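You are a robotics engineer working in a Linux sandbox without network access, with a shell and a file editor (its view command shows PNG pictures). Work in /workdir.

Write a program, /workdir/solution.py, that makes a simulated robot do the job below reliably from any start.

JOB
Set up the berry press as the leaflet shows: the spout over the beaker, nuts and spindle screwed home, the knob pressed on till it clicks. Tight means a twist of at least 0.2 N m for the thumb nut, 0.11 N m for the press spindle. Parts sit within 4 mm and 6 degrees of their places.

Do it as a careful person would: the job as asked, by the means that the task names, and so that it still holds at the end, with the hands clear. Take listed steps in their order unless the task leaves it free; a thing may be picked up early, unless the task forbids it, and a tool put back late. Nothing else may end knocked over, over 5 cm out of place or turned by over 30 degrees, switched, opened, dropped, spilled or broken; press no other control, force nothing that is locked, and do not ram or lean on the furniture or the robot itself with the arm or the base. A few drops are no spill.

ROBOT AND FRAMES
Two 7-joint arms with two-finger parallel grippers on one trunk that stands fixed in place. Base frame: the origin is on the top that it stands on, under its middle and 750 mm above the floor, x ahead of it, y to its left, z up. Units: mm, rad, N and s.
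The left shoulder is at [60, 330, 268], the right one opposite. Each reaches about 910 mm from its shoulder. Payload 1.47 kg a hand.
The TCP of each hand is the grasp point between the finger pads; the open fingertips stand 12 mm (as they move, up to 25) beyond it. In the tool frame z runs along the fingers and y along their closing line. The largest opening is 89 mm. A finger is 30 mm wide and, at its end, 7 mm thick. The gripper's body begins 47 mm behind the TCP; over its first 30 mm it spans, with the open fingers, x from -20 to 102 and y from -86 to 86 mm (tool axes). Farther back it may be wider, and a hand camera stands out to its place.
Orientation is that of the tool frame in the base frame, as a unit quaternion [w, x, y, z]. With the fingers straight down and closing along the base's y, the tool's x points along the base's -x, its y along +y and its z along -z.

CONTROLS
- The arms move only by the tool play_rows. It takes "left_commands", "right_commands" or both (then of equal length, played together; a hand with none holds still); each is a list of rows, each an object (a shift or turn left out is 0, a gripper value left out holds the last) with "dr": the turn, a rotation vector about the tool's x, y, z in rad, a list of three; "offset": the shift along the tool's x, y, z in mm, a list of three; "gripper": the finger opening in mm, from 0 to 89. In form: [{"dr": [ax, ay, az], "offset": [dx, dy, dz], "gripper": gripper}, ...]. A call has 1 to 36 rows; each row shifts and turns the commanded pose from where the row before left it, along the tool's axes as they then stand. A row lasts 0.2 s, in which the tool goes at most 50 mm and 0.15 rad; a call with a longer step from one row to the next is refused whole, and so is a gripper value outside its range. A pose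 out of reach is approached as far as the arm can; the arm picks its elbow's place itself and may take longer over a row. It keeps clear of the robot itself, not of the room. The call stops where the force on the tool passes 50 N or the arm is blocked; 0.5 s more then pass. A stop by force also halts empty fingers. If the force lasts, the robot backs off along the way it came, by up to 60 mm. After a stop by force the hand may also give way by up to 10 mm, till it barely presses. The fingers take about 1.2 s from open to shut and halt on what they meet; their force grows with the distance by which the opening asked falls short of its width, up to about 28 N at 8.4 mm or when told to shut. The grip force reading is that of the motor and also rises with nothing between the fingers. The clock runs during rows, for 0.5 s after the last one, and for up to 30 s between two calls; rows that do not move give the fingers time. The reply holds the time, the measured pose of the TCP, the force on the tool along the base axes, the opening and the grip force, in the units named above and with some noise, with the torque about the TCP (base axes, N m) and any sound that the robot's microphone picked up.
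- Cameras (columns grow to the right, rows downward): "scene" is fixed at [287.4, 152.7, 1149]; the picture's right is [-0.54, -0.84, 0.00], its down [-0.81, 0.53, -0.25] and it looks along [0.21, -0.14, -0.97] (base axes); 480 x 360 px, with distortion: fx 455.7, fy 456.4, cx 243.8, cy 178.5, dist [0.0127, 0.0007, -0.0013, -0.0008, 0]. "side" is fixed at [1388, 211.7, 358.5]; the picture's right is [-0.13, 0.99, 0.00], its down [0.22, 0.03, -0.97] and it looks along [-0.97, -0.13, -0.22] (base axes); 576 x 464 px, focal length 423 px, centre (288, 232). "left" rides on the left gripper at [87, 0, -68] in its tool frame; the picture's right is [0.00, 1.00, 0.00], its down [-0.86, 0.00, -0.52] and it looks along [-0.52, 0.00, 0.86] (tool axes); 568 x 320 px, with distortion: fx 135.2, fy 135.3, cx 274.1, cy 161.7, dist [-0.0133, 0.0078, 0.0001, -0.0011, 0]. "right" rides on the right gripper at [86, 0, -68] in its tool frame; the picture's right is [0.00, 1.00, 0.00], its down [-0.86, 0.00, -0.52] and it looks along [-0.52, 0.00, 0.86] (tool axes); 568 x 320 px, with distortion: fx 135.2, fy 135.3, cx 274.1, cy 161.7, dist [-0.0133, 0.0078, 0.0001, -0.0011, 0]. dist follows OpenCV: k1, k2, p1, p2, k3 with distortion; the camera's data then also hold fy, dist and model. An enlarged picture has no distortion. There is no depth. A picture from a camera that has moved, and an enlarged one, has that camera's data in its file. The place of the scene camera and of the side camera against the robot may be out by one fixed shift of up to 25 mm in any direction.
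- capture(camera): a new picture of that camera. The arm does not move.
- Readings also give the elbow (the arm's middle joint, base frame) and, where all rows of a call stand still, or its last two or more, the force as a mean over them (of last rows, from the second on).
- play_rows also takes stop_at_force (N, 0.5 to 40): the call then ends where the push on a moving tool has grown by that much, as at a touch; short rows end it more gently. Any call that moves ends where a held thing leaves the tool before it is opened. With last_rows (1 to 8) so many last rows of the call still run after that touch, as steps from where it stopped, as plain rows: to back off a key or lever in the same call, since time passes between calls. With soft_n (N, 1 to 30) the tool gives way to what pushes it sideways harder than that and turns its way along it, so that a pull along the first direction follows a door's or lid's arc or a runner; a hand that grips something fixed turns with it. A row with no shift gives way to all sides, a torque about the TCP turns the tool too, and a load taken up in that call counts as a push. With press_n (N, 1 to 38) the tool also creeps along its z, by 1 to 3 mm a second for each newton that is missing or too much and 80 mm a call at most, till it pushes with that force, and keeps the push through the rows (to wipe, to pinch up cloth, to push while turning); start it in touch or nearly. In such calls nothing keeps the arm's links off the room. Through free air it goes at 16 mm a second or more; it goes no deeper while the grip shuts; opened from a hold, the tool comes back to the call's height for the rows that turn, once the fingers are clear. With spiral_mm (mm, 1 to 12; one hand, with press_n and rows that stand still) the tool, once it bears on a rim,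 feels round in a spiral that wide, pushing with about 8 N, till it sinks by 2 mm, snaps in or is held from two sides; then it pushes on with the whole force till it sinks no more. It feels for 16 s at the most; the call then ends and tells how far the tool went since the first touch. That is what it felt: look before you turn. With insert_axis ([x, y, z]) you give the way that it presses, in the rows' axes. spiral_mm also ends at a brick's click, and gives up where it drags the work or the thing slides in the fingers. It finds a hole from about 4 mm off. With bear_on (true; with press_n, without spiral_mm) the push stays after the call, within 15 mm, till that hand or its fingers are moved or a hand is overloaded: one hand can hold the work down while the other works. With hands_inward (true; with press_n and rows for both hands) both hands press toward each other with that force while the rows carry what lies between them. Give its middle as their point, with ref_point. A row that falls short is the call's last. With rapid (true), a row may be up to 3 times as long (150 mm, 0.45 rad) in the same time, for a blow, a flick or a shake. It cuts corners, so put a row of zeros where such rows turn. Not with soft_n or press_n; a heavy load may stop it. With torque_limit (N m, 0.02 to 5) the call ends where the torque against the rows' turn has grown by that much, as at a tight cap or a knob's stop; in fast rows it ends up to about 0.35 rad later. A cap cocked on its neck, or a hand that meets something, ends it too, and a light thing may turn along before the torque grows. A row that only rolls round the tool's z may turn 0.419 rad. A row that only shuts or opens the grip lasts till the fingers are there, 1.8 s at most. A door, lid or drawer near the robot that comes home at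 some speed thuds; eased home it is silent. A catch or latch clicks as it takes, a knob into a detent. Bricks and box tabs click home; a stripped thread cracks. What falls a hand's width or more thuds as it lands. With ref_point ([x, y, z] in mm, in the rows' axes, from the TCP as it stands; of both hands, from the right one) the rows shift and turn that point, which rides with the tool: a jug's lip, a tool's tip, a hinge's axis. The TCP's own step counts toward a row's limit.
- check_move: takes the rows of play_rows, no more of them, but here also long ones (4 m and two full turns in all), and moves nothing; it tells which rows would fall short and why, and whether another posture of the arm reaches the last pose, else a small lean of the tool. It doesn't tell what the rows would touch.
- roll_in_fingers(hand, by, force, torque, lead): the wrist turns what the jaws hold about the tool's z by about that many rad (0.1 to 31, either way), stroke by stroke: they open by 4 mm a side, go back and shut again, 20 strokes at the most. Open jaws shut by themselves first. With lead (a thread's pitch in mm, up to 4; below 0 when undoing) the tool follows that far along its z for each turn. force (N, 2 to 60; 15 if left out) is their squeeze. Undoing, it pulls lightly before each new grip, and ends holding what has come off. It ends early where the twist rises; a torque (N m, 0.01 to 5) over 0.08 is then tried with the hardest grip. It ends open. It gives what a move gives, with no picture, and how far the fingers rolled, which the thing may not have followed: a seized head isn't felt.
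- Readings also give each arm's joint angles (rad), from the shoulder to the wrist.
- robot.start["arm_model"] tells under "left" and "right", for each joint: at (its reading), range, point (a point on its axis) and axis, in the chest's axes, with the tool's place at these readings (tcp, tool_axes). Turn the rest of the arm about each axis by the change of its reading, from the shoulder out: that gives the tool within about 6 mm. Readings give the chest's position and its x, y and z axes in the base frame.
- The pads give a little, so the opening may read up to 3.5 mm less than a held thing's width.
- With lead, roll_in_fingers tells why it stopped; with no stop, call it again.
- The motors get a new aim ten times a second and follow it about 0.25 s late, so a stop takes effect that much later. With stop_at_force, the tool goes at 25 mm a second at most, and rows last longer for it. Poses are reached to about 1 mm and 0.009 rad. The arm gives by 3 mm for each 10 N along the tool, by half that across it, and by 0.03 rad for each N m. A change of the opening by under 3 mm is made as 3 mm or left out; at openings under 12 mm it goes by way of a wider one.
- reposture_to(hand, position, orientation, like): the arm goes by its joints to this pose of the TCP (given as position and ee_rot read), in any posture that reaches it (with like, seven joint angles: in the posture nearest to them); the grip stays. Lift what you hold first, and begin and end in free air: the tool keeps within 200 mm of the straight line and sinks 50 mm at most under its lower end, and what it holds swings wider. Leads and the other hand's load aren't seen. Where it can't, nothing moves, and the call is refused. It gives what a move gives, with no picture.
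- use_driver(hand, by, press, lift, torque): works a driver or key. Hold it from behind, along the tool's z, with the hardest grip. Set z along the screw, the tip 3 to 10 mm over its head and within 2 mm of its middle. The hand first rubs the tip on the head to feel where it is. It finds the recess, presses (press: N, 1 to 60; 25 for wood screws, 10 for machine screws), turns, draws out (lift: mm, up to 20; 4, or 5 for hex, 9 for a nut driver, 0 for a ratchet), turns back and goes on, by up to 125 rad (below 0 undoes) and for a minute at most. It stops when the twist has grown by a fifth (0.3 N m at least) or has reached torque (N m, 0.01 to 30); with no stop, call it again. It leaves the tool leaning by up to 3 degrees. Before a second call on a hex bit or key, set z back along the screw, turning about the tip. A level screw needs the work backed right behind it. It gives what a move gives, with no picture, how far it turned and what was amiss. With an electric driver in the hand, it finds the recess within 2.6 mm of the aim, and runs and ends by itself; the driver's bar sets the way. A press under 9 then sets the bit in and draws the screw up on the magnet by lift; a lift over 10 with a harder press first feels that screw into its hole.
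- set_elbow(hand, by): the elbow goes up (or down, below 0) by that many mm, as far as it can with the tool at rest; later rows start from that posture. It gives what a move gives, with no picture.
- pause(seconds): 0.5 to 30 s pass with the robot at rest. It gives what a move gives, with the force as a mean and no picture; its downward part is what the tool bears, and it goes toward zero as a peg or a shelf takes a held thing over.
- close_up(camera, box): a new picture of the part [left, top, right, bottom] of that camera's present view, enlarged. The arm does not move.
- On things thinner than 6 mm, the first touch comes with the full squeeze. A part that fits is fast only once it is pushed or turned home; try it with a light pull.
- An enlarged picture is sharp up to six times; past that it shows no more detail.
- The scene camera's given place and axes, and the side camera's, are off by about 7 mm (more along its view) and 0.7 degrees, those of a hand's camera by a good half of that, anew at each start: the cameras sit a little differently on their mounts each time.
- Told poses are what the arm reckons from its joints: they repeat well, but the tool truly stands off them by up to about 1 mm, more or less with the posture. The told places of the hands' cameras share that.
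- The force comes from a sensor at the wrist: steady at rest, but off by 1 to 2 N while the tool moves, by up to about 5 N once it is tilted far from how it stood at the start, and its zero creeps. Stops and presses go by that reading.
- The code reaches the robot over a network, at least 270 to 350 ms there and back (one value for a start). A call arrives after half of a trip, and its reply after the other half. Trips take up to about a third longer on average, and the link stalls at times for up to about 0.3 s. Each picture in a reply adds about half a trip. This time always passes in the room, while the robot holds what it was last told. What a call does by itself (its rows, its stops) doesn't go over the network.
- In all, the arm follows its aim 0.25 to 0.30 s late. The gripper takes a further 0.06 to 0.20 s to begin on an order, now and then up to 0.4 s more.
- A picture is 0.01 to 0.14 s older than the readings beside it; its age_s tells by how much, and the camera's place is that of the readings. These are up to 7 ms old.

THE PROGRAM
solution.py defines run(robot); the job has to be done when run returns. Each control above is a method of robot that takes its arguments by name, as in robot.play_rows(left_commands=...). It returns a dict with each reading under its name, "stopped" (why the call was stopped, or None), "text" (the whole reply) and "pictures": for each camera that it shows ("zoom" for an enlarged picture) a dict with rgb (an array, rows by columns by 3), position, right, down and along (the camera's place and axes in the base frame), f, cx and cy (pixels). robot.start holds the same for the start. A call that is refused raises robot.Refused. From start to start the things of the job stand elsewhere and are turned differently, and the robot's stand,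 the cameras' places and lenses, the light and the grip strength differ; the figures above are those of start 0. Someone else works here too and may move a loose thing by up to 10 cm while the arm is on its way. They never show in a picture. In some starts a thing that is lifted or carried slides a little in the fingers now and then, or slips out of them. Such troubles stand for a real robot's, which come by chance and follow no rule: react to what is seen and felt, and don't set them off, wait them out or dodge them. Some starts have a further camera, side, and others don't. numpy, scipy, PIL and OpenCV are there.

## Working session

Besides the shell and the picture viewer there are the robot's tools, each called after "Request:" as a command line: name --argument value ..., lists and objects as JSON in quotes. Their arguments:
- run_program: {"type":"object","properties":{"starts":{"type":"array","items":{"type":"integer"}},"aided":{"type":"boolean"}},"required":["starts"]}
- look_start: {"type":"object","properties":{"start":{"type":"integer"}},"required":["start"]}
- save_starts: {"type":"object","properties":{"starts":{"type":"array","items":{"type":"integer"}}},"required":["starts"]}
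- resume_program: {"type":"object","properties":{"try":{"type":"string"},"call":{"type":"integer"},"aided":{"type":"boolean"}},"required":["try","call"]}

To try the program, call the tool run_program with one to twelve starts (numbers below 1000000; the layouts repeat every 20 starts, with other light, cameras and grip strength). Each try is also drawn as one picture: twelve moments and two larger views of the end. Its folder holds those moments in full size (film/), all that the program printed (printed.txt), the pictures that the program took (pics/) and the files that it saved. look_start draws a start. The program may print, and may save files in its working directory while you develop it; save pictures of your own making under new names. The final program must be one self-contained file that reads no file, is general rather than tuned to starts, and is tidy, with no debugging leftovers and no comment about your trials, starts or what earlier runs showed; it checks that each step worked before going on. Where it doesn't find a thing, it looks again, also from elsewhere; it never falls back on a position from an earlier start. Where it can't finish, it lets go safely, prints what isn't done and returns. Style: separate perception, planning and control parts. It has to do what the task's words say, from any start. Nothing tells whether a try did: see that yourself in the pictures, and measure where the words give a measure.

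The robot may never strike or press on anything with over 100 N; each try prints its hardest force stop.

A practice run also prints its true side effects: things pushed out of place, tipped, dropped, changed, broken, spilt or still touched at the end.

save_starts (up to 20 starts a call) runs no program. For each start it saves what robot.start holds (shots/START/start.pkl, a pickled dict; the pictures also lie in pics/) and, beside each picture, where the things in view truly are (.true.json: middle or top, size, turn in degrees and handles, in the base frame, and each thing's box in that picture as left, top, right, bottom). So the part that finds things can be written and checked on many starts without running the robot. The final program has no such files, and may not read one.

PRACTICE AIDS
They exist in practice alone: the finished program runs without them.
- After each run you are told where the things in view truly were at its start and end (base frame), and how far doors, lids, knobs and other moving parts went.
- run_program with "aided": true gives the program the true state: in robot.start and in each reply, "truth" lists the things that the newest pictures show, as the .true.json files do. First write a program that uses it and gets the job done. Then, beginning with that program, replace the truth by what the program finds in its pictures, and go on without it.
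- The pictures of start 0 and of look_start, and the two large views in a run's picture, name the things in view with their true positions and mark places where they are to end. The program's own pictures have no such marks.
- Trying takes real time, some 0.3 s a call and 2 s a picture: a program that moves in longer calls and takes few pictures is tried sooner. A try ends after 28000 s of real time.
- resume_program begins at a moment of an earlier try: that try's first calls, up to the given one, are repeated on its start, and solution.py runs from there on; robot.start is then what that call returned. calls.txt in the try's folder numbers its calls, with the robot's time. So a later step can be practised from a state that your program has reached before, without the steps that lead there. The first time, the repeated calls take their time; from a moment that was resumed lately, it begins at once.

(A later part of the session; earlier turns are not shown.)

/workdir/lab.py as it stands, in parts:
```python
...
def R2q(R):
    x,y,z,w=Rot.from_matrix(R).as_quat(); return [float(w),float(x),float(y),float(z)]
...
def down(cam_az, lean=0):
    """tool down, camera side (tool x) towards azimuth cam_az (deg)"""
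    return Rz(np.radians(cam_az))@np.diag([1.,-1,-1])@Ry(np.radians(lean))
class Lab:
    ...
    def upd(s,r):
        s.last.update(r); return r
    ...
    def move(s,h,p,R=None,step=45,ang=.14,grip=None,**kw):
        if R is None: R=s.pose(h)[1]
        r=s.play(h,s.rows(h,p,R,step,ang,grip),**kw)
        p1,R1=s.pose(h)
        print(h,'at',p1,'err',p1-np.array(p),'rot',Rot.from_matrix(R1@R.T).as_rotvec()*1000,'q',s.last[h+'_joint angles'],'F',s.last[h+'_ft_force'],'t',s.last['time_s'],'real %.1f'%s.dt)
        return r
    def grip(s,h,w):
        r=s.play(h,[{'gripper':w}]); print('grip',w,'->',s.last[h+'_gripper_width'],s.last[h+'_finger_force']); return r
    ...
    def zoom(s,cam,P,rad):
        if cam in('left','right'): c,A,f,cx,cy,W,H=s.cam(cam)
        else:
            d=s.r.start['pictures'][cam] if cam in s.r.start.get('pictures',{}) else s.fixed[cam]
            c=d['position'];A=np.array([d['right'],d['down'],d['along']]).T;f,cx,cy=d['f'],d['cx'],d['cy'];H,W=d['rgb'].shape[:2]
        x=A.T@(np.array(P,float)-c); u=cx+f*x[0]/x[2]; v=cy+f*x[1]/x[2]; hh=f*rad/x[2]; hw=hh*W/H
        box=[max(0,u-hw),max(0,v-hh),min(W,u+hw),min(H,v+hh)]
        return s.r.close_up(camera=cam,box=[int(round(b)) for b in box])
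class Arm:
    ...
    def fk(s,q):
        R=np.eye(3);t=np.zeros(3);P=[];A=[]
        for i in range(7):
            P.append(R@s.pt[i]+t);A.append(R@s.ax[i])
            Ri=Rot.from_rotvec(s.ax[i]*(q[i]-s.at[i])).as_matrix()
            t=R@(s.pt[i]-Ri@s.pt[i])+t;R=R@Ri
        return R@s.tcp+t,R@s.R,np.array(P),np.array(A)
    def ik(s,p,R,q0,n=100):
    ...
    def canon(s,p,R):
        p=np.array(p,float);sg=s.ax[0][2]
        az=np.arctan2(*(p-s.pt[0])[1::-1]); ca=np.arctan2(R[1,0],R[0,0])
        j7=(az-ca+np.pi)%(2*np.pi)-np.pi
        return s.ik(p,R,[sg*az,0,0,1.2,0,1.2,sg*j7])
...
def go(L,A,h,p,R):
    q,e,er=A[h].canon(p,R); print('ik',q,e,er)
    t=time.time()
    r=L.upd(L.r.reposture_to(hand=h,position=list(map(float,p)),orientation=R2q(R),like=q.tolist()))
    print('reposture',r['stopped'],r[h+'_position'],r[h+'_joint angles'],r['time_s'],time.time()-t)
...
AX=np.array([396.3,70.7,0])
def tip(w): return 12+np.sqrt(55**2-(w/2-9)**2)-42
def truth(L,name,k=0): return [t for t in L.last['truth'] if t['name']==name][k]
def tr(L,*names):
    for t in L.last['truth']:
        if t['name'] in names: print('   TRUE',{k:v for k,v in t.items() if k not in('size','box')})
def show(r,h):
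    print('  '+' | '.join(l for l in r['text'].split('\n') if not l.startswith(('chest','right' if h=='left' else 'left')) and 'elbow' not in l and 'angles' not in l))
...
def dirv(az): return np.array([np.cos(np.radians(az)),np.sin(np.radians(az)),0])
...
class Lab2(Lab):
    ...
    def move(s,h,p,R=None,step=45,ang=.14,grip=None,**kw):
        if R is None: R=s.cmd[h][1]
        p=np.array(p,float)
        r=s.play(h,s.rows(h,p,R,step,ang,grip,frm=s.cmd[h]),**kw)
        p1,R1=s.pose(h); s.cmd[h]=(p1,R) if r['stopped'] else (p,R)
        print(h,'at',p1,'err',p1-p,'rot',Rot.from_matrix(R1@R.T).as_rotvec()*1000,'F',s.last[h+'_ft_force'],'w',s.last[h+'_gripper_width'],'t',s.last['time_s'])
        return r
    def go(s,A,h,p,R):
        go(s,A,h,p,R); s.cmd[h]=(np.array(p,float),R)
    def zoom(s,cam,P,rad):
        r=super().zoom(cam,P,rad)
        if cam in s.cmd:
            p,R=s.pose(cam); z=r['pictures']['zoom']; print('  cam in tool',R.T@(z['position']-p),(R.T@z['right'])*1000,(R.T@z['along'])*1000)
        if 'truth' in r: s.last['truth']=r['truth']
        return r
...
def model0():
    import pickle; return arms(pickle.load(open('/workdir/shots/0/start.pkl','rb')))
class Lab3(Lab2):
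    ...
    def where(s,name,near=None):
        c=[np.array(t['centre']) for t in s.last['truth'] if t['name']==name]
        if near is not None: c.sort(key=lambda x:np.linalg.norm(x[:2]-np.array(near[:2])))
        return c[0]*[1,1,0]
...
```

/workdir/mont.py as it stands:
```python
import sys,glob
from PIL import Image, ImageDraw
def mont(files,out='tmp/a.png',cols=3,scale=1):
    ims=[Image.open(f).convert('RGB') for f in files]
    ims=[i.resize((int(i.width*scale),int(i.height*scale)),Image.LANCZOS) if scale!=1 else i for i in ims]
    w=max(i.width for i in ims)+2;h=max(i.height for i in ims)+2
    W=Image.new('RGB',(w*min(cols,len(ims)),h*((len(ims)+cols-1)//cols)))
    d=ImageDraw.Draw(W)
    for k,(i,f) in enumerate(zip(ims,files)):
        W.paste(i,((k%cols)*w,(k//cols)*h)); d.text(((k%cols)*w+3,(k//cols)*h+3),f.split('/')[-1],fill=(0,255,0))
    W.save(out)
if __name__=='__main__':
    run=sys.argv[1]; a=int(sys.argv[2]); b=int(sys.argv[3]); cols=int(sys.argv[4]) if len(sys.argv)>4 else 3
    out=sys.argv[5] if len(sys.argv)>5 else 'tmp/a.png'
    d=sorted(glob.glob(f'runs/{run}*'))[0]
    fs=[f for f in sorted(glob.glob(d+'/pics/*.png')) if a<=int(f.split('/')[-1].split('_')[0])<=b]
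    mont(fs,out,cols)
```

View /workdir/tmp/a.png

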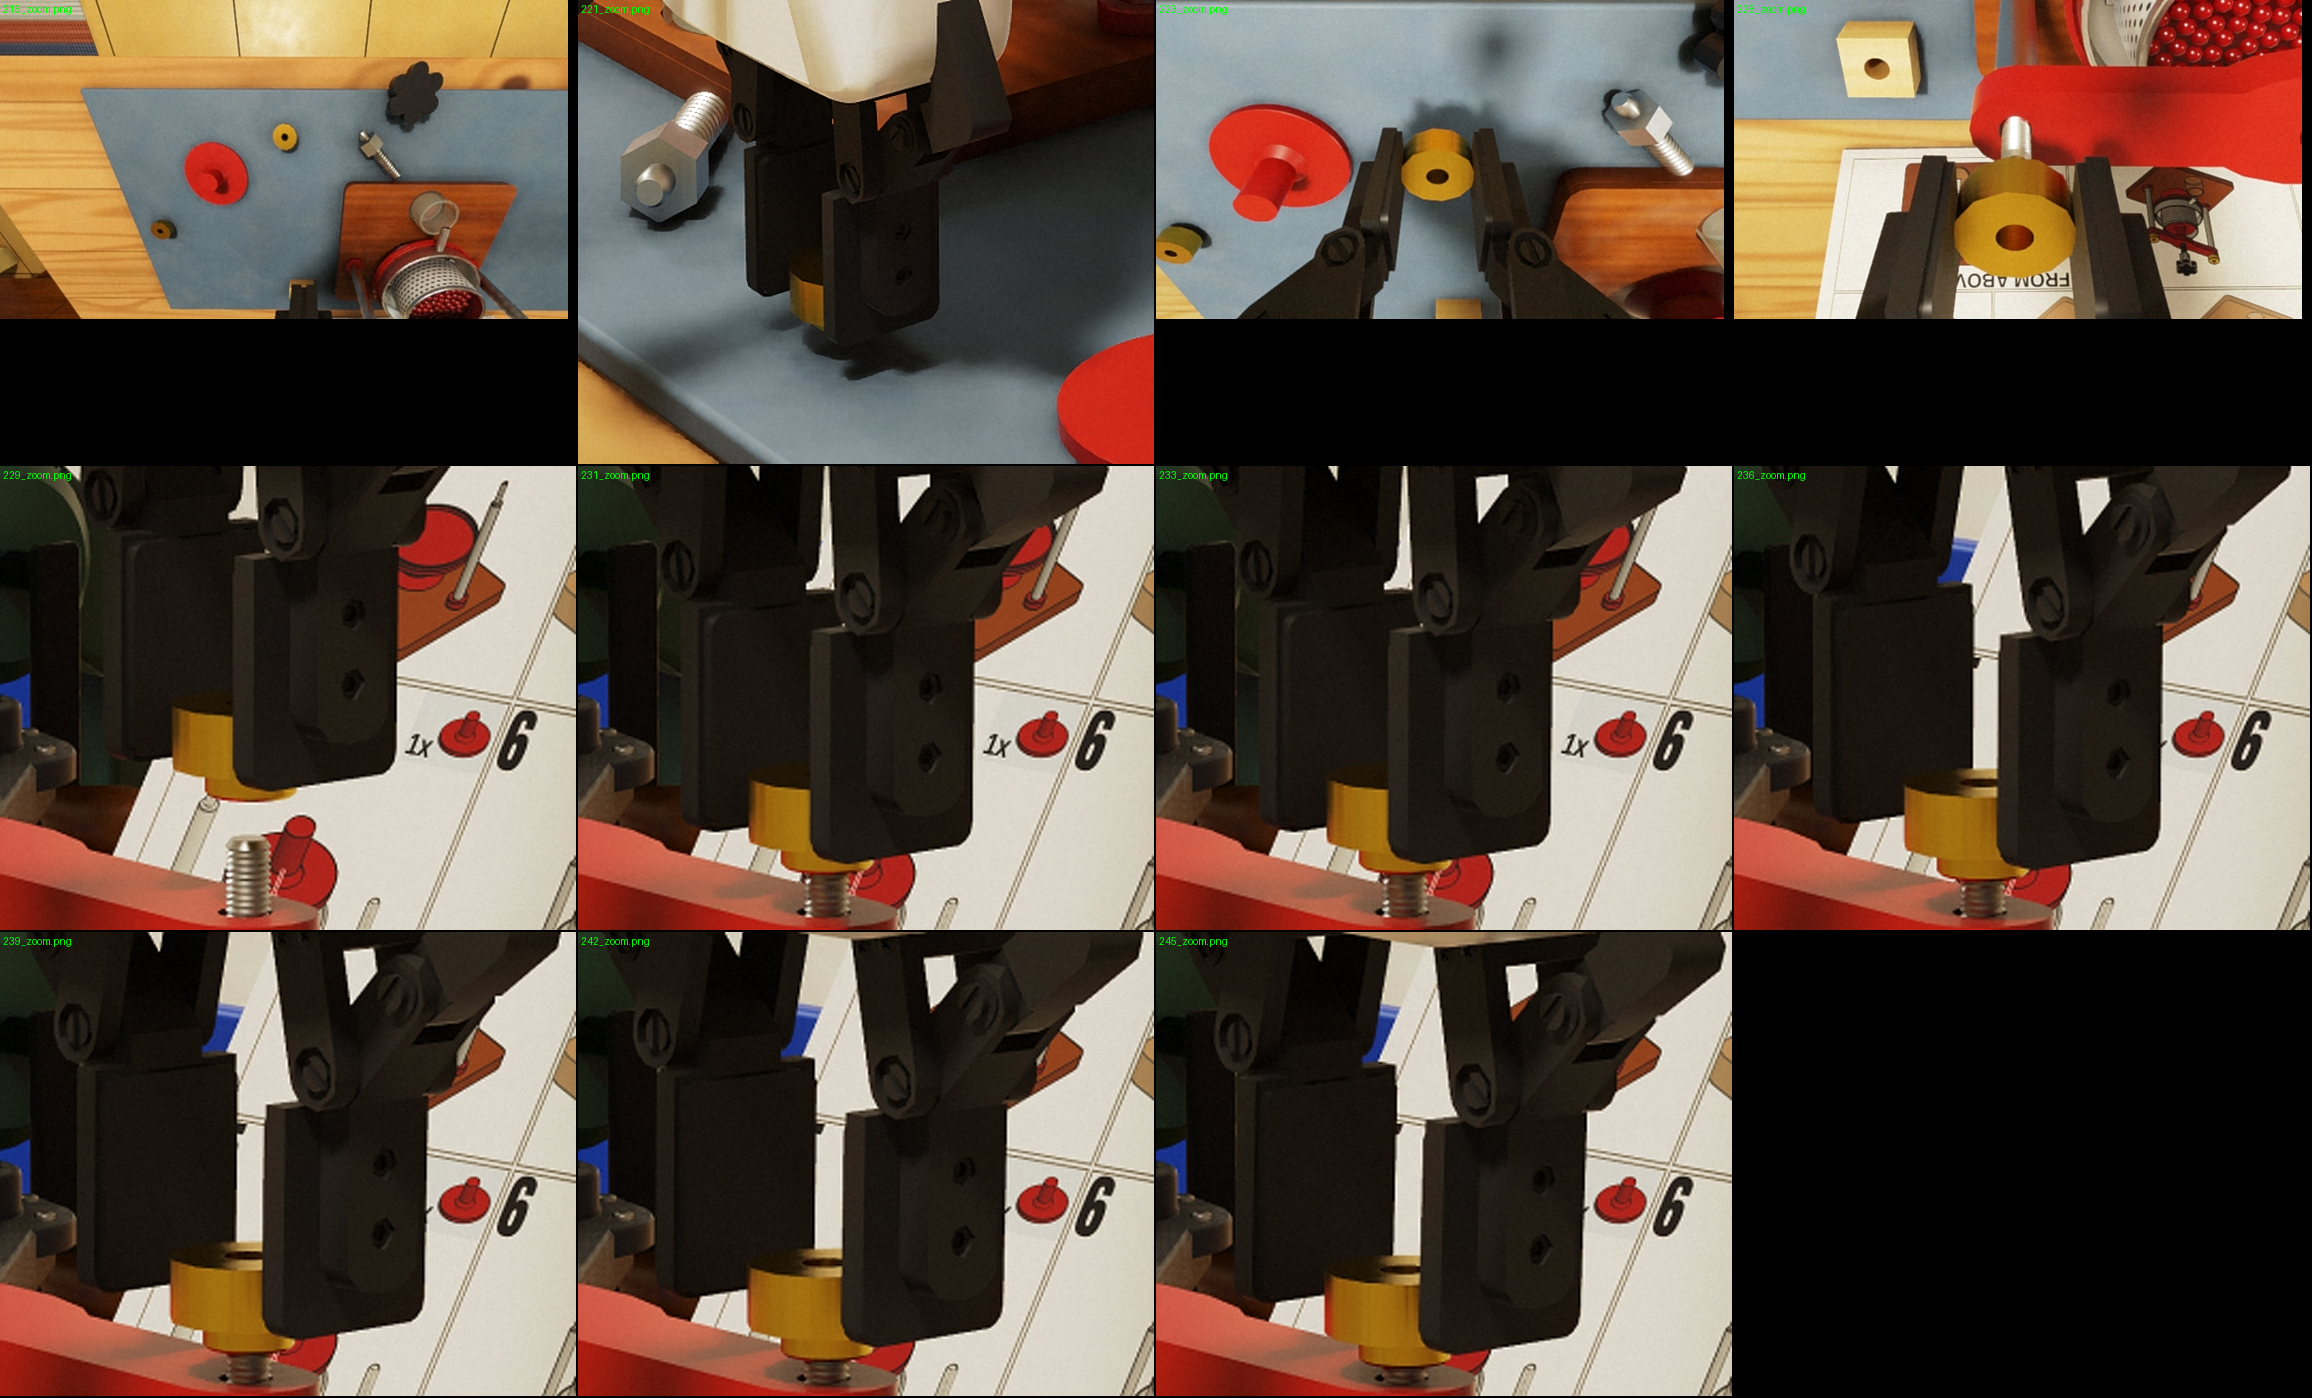

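```bash
cd /workdir; cat > t2.py <<'EOF'
from lab import *
A=model0()
for h in A: print(h,A[h].rng.T)
a=A['left']
p,R,P,Ax=a.fk(np.zeros(7)); print(p,R,P,Ax)
B=AX+U*170+VV*65+Z*77
for beta in (55,70,84):
  for phi in range(-135,136,22):
    # wrist toward azimuth phi; camera up => camera azimuth = phi+180
    q,e,er=a.canon(B+Z*150,down(phi+180))
    for b in np.linspace(0,beta,8):
        R=down(phi+180,b)
        q,e,er=a.ik(B+Z*150,R,q)
    q,e,er=a.ik(B,R,q)
    print(beta,phi,R[:,2],R[:,0],q,round(e,1),round(er,3),a.fk(q)[2][[3,5]].round(0).tolist())
EOF
python3 t2.py
```

```text
left [[-3.05 -2.02 -3.05 -0.05 -3.05 -1.66 -3.05]
 [ 3.05  2.06  3.05  3.16  3.05  3.11  3.05]]
right [[-3.05 -2.02 -3.05 -0.05 -3.05 -1.66 -3.05]
 [ 3.05  2.06  3.05  3.16  3.05  3.11  3.05]]
[ -41.14  329.98 1150.27] [[-1. -0. -0.]
 [ 0. -1. -0.]
 [-0. -0.  1.]] [[  60.    330.    268.  ]
 [  60.    330.    268.  ]
 [  60.06  330.01  561.01]
 [ 112.48  330.02  561.  ]
 [  34.95  330.01  903.48]
 [  34.95  330.01  903.48]
 [ -41.12  330.03 1000.47]] [[ 0.  0. -1.]
 [ 0.  1.  0.]
 [ 0.  0. -1.]
 [ 0.  1.  0.]
 [ 0.  0. -1.]
 [ 0.  1.  0.]
 [ 0.  0. -1.]]
55 -135 [ 0.58  0.58 -0.57] [0.41 0.41 0.82] [ 0.6   0.18 -0.    2.52 -1.43  0.95  2.59] 0.0 0.0 [[146.0, 271.0, 547.0], [326.0, 148.0, 272.0]]
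55 -113 [ 0.32  0.75 -0.57] [0.22 0.53 0.82] [ 0.64  0.33  0.    2.28 -1.05  1.16  2.58] 0.0 0.0 [[176.0, 244.0, 528.0], [369.0, 101.0, 271.0]]
55 -91 [ 0.01  0.82 -0.57] [0.01 0.57 0.82] [ 0.61  0.49  0.    2.02 -0.77  1.38  2.61] 0.0 0.0 [[211.0, 225.0, 502.0], [429.0, 73.0, 272.0]]
55 -69 [-0.29  0.76 -0.57] [-0.21  0.54  0.82] [ 0.53  0.64 -0.    1.75 -0.54  1.59  2.7 ] 0.0 0.0 [[247.0, 220.0, 472.0], [498.0, 73.0, 275.0]]
55 -47 [-0.56  0.6  -0.57] [-0.39  0.42  0.82] [ 0.42  0.77 -0.    1.51 -0.33  1.77  2.84] 0.0 0.0 [[280.0, 231.0, 442.0], [563.0, 104.0, 278.0]]
55 -25 [-0.74  0.35 -0.57] [-0.52  0.24  0.82] [ 0.3   0.85 -0.    1.36 -0.12  1.89  3.02] 0.0 0.0 [[303.0, 256.0, 422.0], [611.0, 162.0, 280.0]]
55 -3 [-0.82  0.04 -0.57] [-0.57  0.03  0.82] [ 0.16  0.85  0.    1.35  0.1   1.89 -3.05] 0.0 0.0 [[312.0, 288.0, 421.0], [629.0, 236.0, 281.0]]
55 19 [-0.77 -0.27 -0.57] [-0.54 -0.19  0.82] [ 0.04  0.78  0.    1.49  0.31  1.79 -2.85] 0.0 0.0 [[303.0, 321.0, 439.0], [615.0, 309.0, 278.0]]
55 41 [-0.62 -0.54 -0.57] [-0.43 -0.38  0.82] [-0.07  0.66  0.    1.72  0.51  1.61 -2.71] 0.0 0.0 [[280.0, 346.0, 468.0], [572.0, 367.0, 275.0]]
55 63 [-0.37 -0.73 -0.57] [-0.26 -0.51  0.82] [-0.15  0.51 -0.    1.99  0.74  1.4  -2.62] 0.0 0.0 [[246.0, 359.0, 499.0], [512.0, 400.0, 273.0]]
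55 85 [-0.07 -0.82 -0.57] [-0.05 -0.57  0.82] [-0.19  0.35 -0.    2.25  1.02  1.19 -2.58] 0.0 0.0 [[207.0, 359.0, 525.0], [445.0, 405.0, 271.0]]
55 107 [ 0.24 -0.78 -0.57] [ 0.17 -0.55  0.82] [-0.16  0.2   0.    2.49  1.38  0.97 -2.59] 0.0 0.0 [[167.0, 348.0, 545.0], [384.0, 383.0, 272.0]]
55 129 [ 0.52 -0.64 -0.57] [ 0.36 -0.45  0.82] [-0.04  0.07 -0.    2.66  1.89  0.77 -2.66] 0.0 0.0 [[132.0, 333.0, 557.0], [340.0, 342.0, 274.0]]
70 -135 [ 0.66  0.66 -0.34] [0.24 0.24 0.94] [ 0.73  0.34 -0.    2.48 -1.5   1.22  2.79] 0.0 0.0 [[168.0, 232.0, 527.0], [305.0, 109.0, 229.0]]
70 -113 [ 0.37  0.86 -0.34] [0.13 0.31 0.94] [ 0.74  0.5  -0.    2.19 -1.12  1.4   2.71] 0.0 0.0 [[198.0, 205.0, 501.0], [360.0, 58.0, 226.0]]
70 -91 [ 0.02  0.94 -0.34] [0.01 0.34 0.94] [ 0.68  0.67 -0.    1.88 -0.84  1.61  2.68] 0.0 0.0 [[233.0, 190.0, 465.0], [433.0, 29.0, 225.0]]
70 -69 [-0.34  0.88 -0.34] [-0.12  0.32  0.94] [ 0.58  0.85 -0.    1.54 -0.61  1.85  2.71] 0.0 0.0 [[272.0, 191.0, 423.0], [516.0, 31.0, 226.0]]
70 -47 [-0.64  0.69 -0.34] [-0.23  0.25  0.94] [ 0.46  1.01 -0.    1.22 -0.39  2.08  2.81] 0.0 0.0 [[308.0, 208.0, 378.0], [594.0, 69.0, 229.0]]
70 -25 [-0.85  0.4  -0.34] [-0.31  0.14  0.94] [ 0.31  1.15 -0.    0.96 -0.15  2.25  3.  ] 0.0 0.0 [[335.0, 242.0, 341.0], [653.0, 140.0, 232.0]]
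70 -3 [-0.94  0.05 -0.34] [-0.34  0.02  0.94] [ 0.15  1.16  0.    0.94  0.12  2.26 -3.03] 0.0 0.0 [[346.0, 286.0, 338.0], [677.0, 235.0, 232.0]]
70 19 [-0.89 -0.31 -0.34] [-0.32 -0.11  0.94] [ 0.01  1.03  0.    1.18  0.37  2.1  -2.83] 0.0 0.0 [[338.0, 328.0, 373.0], [659.0, 326.0, 229.0]]
70 41 [-0.71 -0.62 -0.34] [-0.26 -0.22  0.94] [-0.12  0.86  0.    1.51  0.58  1.87 -2.72] 0.0 0.0 [[315.0, 361.0, 418.0], [607.0, 397.0, 227.0]]
70 63 [-0.43 -0.84 -0.34] [-0.16 -0.3   0.94] [-0.22  0.69  0.    1.84  0.81  1.64 -2.68] 0.0 0.0 [[281.0, 380.0, 461.0], [535.0, 438.0, 225.0]]
70 85 [-0.08 -0.94 -0.34] [-0.03 -0.34  0.94] [-0.29  0.52  0.    2.16  1.09  1.42 -2.7 ] 0.0 0.0 [[242.0, 384.0, 497.0], [457.0, 447.0, 226.0]]
70 107 [ 0.27 -0.9  -0.34] [ 0.1  -0.33  0.94] [-0.29  0.35  0.    2.45  1.45  1.24 -2.78] 0.0 0.0 [[204.0, 373.0, 525.0], [384.0, 428.0, 228.0]]
70 129 [ 0.59 -0.73 -0.34] [ 0.22 -0.27  0.94] [-0.21  0.21 -0.    2.68  1.95  1.12 -2.9 ] 0.0 0.0 [[170.0, 353.0, 544.0], [326.0, 386.0, 231.0]]
84 -135 [ 0.7  0.7 -0.1] [0.07 0.07 0.99] [ 0.82  0.53 -0.    2.4  -1.51  1.48  2.93] 0.0 0.0 [[191.0, 189.0, 495.0], [291.0, 80.0, 177.0]]
84 -113 [ 0.39  0.92 -0.1 ] [0.04 0.1  0.99] [ 0.8   0.67 -0.    2.09 -1.16  1.61  2.8 ] 0.0 0.0 [[216.0, 170.0, 464.0], [354.0, 28.0, 174.0]]
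84 -91 [ 0.02  0.99 -0.1 ] [0.   0.1  0.99] [ 0.72  0.85 -0.    1.74 -0.9   1.82  2.72] 0.0 0.0 [[251.0, 162.0, 423.0], [435.0, -1.0, 172.0]]
84 -69 [-0.36  0.93 -0.1 ] [-0.04  0.1   0.99] [ 0.61  1.04 -0.    1.35 -0.69  2.08  2.7 ] 0.0 0.0 [[289.0, 169.0, 370.0], [525.0, 3.0, 171.0]]
84 -47 [-0.68  0.73 -0.1 ] [-0.07  0.08  0.99] [ 0.48  1.28 -0.    0.9  -0.49  2.36  2.74] 0.0 0.0 [[322.0, 193.0, 303.0], [611.0, 42.0, 172.0]]
84 -25 [-0.9   0.42 -0.1 ] [-0.09  0.04  0.99] [ 0.32  1.44  0.    0.57 -0.2   2.59  2.96] 15.5 0.013 [[342.0, 236.0, 254.0], [668.0, 128.0, 179.0]]
84 -3 [-0.99  0.05 -0.1 ] [-0.1   0.01  0.99] [ 0.15  1.37  0.    0.7   0.14  2.53 -3.02] 13.7 0.009 [[354.0, 286.0, 275.0], [689.0, 237.0, 181.0]]
84 19 [-0.94 -0.32 -0.1 ] [-0.1  -0.03  0.99] [-0.02  1.31  0.    0.84  0.47  2.4  -2.75] 0.0 0.0 [[357.0, 336.0, 293.0], [686.0, 342.0, 173.0]]
84 41 [-0.75 -0.65 -0.1 ] [-0.08 -0.07  0.99] [-0.15  1.07  0.    1.31  0.66  2.11 -2.7 ] 0.0 0.0 [[339.0, 373.0, 363.0], [629.0, 418.0, 171.0]]
84 63 [-0.45 -0.89 -0.1 ] [-0.05 -0.09  0.99] [-0.27  0.87  0.    1.7   0.87  1.85 -2.71] 0.0 0.0 [[308.0, 398.0, 417.0], [550.0, 464.0, 172.0]]
84 85 [-0.09 -0.99 -0.1 ] [-0.01 -0.1   0.99] [-0.35  0.69  0.    2.06  1.13  1.63 -2.78] 0.0 0.0 [[274.0, 407.0, 460.0], [465.0, 476.0, 174.0]]
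84 107 [ 0.29 -0.95 -0.1 ] [ 0.03 -0.1   0.99] [-0.38  0.54  0.    2.37  1.47  1.49 -2.91] 0.0 0.0 [[242.0, 402.0, 492.0], [385.0, 459.0, 176.0]]
84 129 [ 0.63 -0.77 -0.1 ] [ 0.07 -0.08  0.99] [-0.33  0.42 -0.    2.64  1.91  1.44 -3.05] 0.0 0.014 [[219.0, 384.0, 514.0], [317.0, 418.0, 178.0]]
```

```bash
cd /workdir; cat > solution.py <<'EOF'
import os,sys,time
sys.path.insert(0,'/workdir')
from lab import *
def run(robot):
    L=Lab3(robot);A=L.A;h='left';name='press spindle'
    al=10;g=7.3
    for i in range(2):
        L.go(A,h,[570,8,300],down(1));L.zoom(h,[570,8,20],120); c=L.where(name); yaw=truth(L,name)['yaw']-90
        H=c+dirv(yaw)*19.4+Z*23.4; R=down(yaw,-al); P=H-R[:,2]*(tip(22)-g)
        L.go(A,h,P-R[:,2]*200,R); L.move(h,P-R[:,2]*40,R,grip=44); L.zoom(h,H,60); L.move(h,P,R,step=10); L.grip(h,0); tr(L,name)
        L.zoom(h,H,60)
        L.move(h,P+Z*40,R,step=8); L.zoom(h,H+Z*40,60); L.zoom('side',H+Z*40,60); tr(L,name)
        L.move(h,P+Z*260,R)
        if L.last['left_gripper_width']>5: break
    B=AX+U*170+VV*65; be=84.5-al
    q,e,er=A[h].canon(B+Z*250,down(225))
    R=down(225,be); P=B-R[:,2]*(tip(22)-g)
    q,e,er=A[h].ik(P+Z*280,R,[-0.12,0.6,0,1.5,0.58,1.87,-2.72]); print(q,e,er)
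    t=time.time();r=L.upd(robot.reposture_to(hand=h,position=list(P+Z*280),orientation=R2q(R),like=q.tolist())); L.cmd[h]=(P+Z*280,R); show(r,h); print(time.time()-t)
    L.move(h,P+Z*(34+8+58),R); L.zoom(h,B+Z*70,70); L.zoom('side',B+Z*70,70); tr(L,name); print(L.last['left_joint angles'])
    show(L.move(h,P+Z*(8+58),R,step=3,stop_at_force=5),h); L.zoom(h,B+Z*50,70); L.zoom('side',B+Z*50,70); tr(L,name)
    L.grip(h,44); tr(L,name); L.move(h,L.cmd[h][0]-R[:,2]*30,R,step=10); L.move(h,L.cmd[h][0]+Z*200,R); tr(L,name)
    for az in (-45,45):
        R=down(az); L.go(A,h,B+Z*280,R); L.move(h,B+Z*130,R); L.zoom(h,B+Z*55,55)
    L.zoom('side',B+Z*50,50); tr(L,name)
EOF
```

```text
(no output)
```

Request:
resume_program --try "009_start0" --call 177 --aided true

```text
start 0: the program ran to its end; ended at 305 s after 29 calls; force stops 0; side effects: none; picture: runs/012_start0/film.png
truly, at the start (base frame, mm): juice beaker middle [366.0, -248.0, 32.0], turned -33.0 degrees; juice pan middle [245.0, -53.0, 24.0], turned -135.0 degrees; currant basket middle [479.0, -131.0, 42.0], turned -125.0 degrees; pressing plate middle [686.0, 177.0, 30.0], turned -23.0 degrees; cross beam middle [549.0, 286.0, 19.0], turned 126.0 degrees; thumb nut middle [602.0, 98.0, 20.0], turned 153.0 degrees; thumb nut middle [701.0, 295.0, 20.0], turned 25.0 degrees; press spindle middle [561.0, 8.0, 22.0], turned 91.0 degrees; star knob middle [590.0, -52.0, 25.0], turned -42.0 degrees; nutcracker lever middle [190.0, 723.0, 218.0], turned to 95.0 degrees (shut 95.0, open 0.0); spinner lid middle [503.0, 649.0, 156.0], turned to -0.0 degrees (shut 0.0, open 100.0); spinner basket middle [499.0, 654.0, 80.0], turned to -0.0 degrees (shut 0.0, open 360.0); salad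 spinner middle [500.0, 667.0, 79.0], turned 45.0 degrees; nutcracker middle [269.0, 828.0, 41.0], turned 143.0 degrees; walnut middle [90.0, 674.0, 20.0], turned 46.0 degrees; walnut middle [62.0, 650.0, 20.0], turned 47.0 degrees
truly, at the end (base frame, mm): juice beaker middle [464.0, 3.0, 44.0], turned -32.0 degrees; juice pan middle [407.0, 59.0, 84.0], turned 46.0 degrees; currant basket middle [398.0, 70.0, 106.0], turned -124.0 degrees; pressing plate middle [690.0, 175.0, 30.0], turned -15.0 degrees; cross beam middle [397.0, 71.0, 169.0], turned -135.0 degrees; thumb nut middle [658.0, 75.0, 20.0], turned 142.0 degrees; thumb nut middle [701.0, 295.0, 20.0], turned 25.0 degrees; press spindle middle [470.0, 236.0, 51.0], turned -39.0 degrees; star knob middle [586.0, -55.0, 29.0], turned -41.0 degrees; press stand middle [414.0, 53.0, 101.0], turned 45.0 degrees; press leaflet middle [233.0, 235.0, 133.0], turned 48.0 degrees; press work board middle [435.0, 32.0, 17.0], turned 45.0 degrees; spinner lid middle [503.0, 649.0, 156.0], turned to -0.0 degrees (shut 0.0, open 100.0); spinner basket middle [499.0, 654.0, 80.0], turned to -0.0 degrees (shut 0.0, open 360.0); salad spinner middle [500.0, 667.0, 79.0], turned 45.0 degrees
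truly, parts that move: nutcracker lever turns from 95 (shut) to 0 (open) degrees: 95 at the start, 95 to 95 on the way, 95 at the end; spinner lid turns from 0 (shut) to 100 (open) degrees: -0 at the start, -0 to -0 on the way, -0 at the end; spinner basket turns from 0 (shut) to 360 (open) degrees: -0 at the start, -0 to -0 on the way, -0 at the end
  TRUE {'name': 'press spindle', 'centre': [471.0, 237.0, 78.0], 'yaw': -39.0, 'tilt': 3, 'foot_top_z': [39.0, 117.0]}
[-0.173, 0.881, -0.005, 1.44, 0.646, 1.977, -2.672]
STOPPED stopped in row 12 (left hand): the force on the tool changed by as much as was asked; the commanded pose now lies on the row's line, as far along as the tool got
left at [482.5 248.7  76.8] err [-0.08 -0.21  6.08] rot [-0.77  1.56  0.86] F [-0.2, -0.4, 1.3] w 24.9 t 288.8
  time_s: 288.8 | left_position: [482.5, 248.7, 76.8] | left_ee_rot: [-0.56, -0.305, 0.735, -0.232] | left_ft_force: [-0.2, -0.4, 1.3] | left_ft_torque: [0.1, -0.05, -0.1] | left_gripper_width: 24.9 | left_finger_force: 27.9 | left joints allow a turn about the tool's z of: [1.396, -6.109] | stopped in row 12 (left hand): the force on the tool changed by as much as was asked; the commanded pose now lies on the row's line, as far along as the tool got
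  cam in tool [ 87.47  -0.33 -68.04] [  1.98 999.99  -2.76] [-518.37    3.51  855.1 ]
   TRUE {'name': 'press spindle', 'centre': [471.0, 237.0, 51.0], 'yaw': -39.0, 'tilt': 2, 'foot_top_z': [12.0, 90.0]}
grip 44 -> 43.5 0.0
   TRUE {'name': 'press spindle', 'centre': [470.0, 237.0, 51.0], 'yaw': -39.0, 'tilt': 0, 'foot_top_z': [12.0, 89.0]}
left at [502.6 268.9  85.3] err [-0.34 -0.24  0.48] rot [1.31 0.7  0.2 ] F [0.4, -0.4, 1.0] w 43.5 t 292.5
left at [502.5 269.3 284.4] err [-0.44  0.16 -0.42] rot [ 3.24  0.19 -1.52] F [0.2, -0.1, 0.8] w 43.5 t 294.3
   TRUE {'name': 'press spindle', 'centre': [470.0, 236.0, 51.0], 'yaw': -39.0, 'tilt': 0, 'foot_top_z': [12.0, 89.0]}
ik [ 0.22 -0.19 -0.    2.1   0.    1.24 -0.56] 4.696713468684172e-05 9.262379559461467e-08
reposture None [470.6, 237.2, 279.8] [0.223, -0.188, -0.002, 2.093, 0.0, 1.241, -0.565] 297.4 2.9719536304473877
left at [470.9 237.2 130.2] err [0.35 0.33 0.2 ] rot [-0.32  4.46 -3.11] F [-0.6, -0.6, 0.1] w 43.5 t 299.0
  cam in tool [ 86.35   0.39 -68.55] [  -1.7  1000.      1.09] [-517.72   -1.77  855.62]
ik [ 0.22 -0.19  0.    2.1   0.    1.24  1.01] 4.7161735981570885e-05 9.287687429776311e-08
reposture None [470.7, 237.0, 280.0] [0.223, -0.19, 0.0, 2.094, -0.002, 1.236, 1.009] 302.2 2.6474831104278564
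left at [471.  237.3 130. ] err [0.45 0.43 0.  ] rot [0.   0.   0.49] F [0.0, -0.1, 0.9] w 43.5 t 303.9
  cam in tool [ 85.98   0.33 -68.2 ] [ -2.33 999.99   1.7 ] [-516.19   -2.66  856.4 ]
   TRUE {'name': 'press spindle', 'centre': [470.0, 236.0, 51.0], 'yaw': -39.0, 'tilt': 0, 'foot_top_z': [12.0, 89.0]}
```

```bash
cd /workdir; grep -v "^ik\|cam in tool\|701.0, 295" runs/012_start0/printed.txt | cut -c1-300 | head -32; python3 mont.py 012 0 999 4
```

```text
reposture None [570.0, 8.2, 300.3] [0.595, 0.463, -0.049, 1.216, 0.023, 1.463, 0.569] 264.5 2.066145420074463
reposture None [618.0, 9.0, 236.8] [0.492, 0.922, -0.017, 0.618, 0.103, 1.752, 0.51] 266.7 1.8598370552062988
left at [589.6   8.4  79.8] err [-0.81 -0.11 -0.39] rot [-0.3   5.7   2.64] F [-0.5, -0.2, 0.5] w 43.2 t 268.5
left at [583.5   7.6  40.9] err [ 0.04 -0.79  0.1 ] rot [-0.3   5.7   2.64] F [-0.5, -0.3, 0.6] w 43.2 t 270.5
grip 0 -> 24.9 27.4
   TRUE {'name': 'press spindle', 'centre': [561.0, 8.0, 22.0], 'yaw': 90.0, 'tilt': 85, 'foot_top_z': [8.0, 36.0]}
left at [583.2   8.9  80.9] err [-0.26  0.51  0.1 ] rot [-0.28  3.71  2.64] F [-0.3, -0.1, -0.7] w 24.9 t 274.4
   TRUE {'name': 'press spindle', 'centre': [560.0, 8.0, 62.0], 'yaw': 90.0, 'tilt': 85, 'foot_top_z': [48.0, 76.0]}
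left at [583.4   8.1 301.2] err [-0.06 -0.29  0.4 ] rot [-0.3   5.7   2.64] F [-0.4, -0.7, -0.6] w 24.9 t 277.5
[-0.2   0.62  0.    1.38  0.75  2.24 -2.44] 0.0008733870348794783 3.2997572399842397e-06
  time_s: 282.8 | left_position: [482.2, 249.3, 285.1] | left_ee_rot: [-0.559, -0.306, 0.735, -0.231] | left_ft_force: [0.2, -0.2, -0.7] | left_ft_torque: [0.07, -0.05, -0.09] | left_gripper_width: 24.9 | left_finger_force: 27.5
6.051893472671509
left at [483.4 249.3 105.6] err [0.82 0.39 0.88] rot [ 0.91 -2.5   1.18] F [0.4, -0.6, -0.1] w 24.9 t 284.6
   TRUE {'name': 'press spindle', 'centre': [471.0, 237.0, 78.0], 'yaw': -39.0, 'tilt': 3, 'foot_top_z': [39.0, 117.0]}
[-0.173, 0.881, -0.005, 1.44, 0.646, 1.977, -2.672]
STOPPED stopped in row 12 (left hand): the force on the tool changed by as much as was asked; the commanded pose now lies on the row's line, as far along as the tool got
left at [482.5 248.7  76.8] err [-0.08 -0.21  6.08] rot [-0.77  1.56  0.86] F [-0.2, -0.4, 1.3] w 24.9 t 288.8
  time_s: 288.8 | left_position: [482.5, 248.7, 76.8] | left_ee_rot: [-0.56, -0.305, 0.735, -0.232] | left_ft_force: [-0.2, -0.4, 1.3] | left_ft_torque: [0.1, -0.05, -0.1] | left_gripper_width: 24.9 | left_finger_force: 27.9 | left joints allow a turn about the tool's z of: [1.396, -6.109] | stopped
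   TRUE {'name': 'press spindle', 'centre': [471.0, 237.0, 51.0], 'yaw': -39.0, 'tilt': 2, 'foot_top_z': [12.0, 90.0]}
grip 44 -> 43.5 0.0
   TRUE {'name': 'press spindle', 'centre': [470.0, 237.0, 51.0], 'yaw': -39.0, 'tilt': 0, 'foot_top_z': [12.0, 89.0]}
left at [502.6 268.9  85.3] err [-0.34 -0.24  0.48] rot [1.31 0.7  0.2 ] F [0.4, -0.4, 1.0] w 43.5 t 292.5
left at [502.5 269.3 284.4] err [-0.44  0.16 -0.42] rot [ 3.24  0.19 -1.52] F [0.2, -0.1, 0.8] w 43.5 t 294.3
   TRUE {'name': 'press spindle', 'centre': [470.0, 236.0, 51.0], 'yaw': -39.0, 'tilt': 0, 'foot_top_z': [12.0, 89.0]}
reposture None [470.6, 237.2, 279.8] [0.223, -0.188, -0.002, 2.093, 0.0, 1.241, -0.565] 297.4 2.9719536304473877
left at [470.9 237.2 130.2] err [0.35 0.33 0.2 ] rot [-0.32  4.46 -3.11] F [-0.6, -0.6, 0.1] w 43.5 t 299.0
reposture None [470.7, 237.0, 280.0] [0.223, -0.19, 0.0, 2.094, -0.002, 1.236, 1.009] 302.2 2.6474831104278564
left at [471.  237.3 130. ] err [0.45 0.43 0.  ] rot [0.   0.   0.49] F [0.0, -0.1, 0.9] w 43.5 t 303.9
   TRUE {'name': 'press spindle', 'centre': [470.0, 236.0, 51.0], 'yaw': -39.0, 'tilt': 0, 'foot_top_z': [12.0, 89.0]}
```

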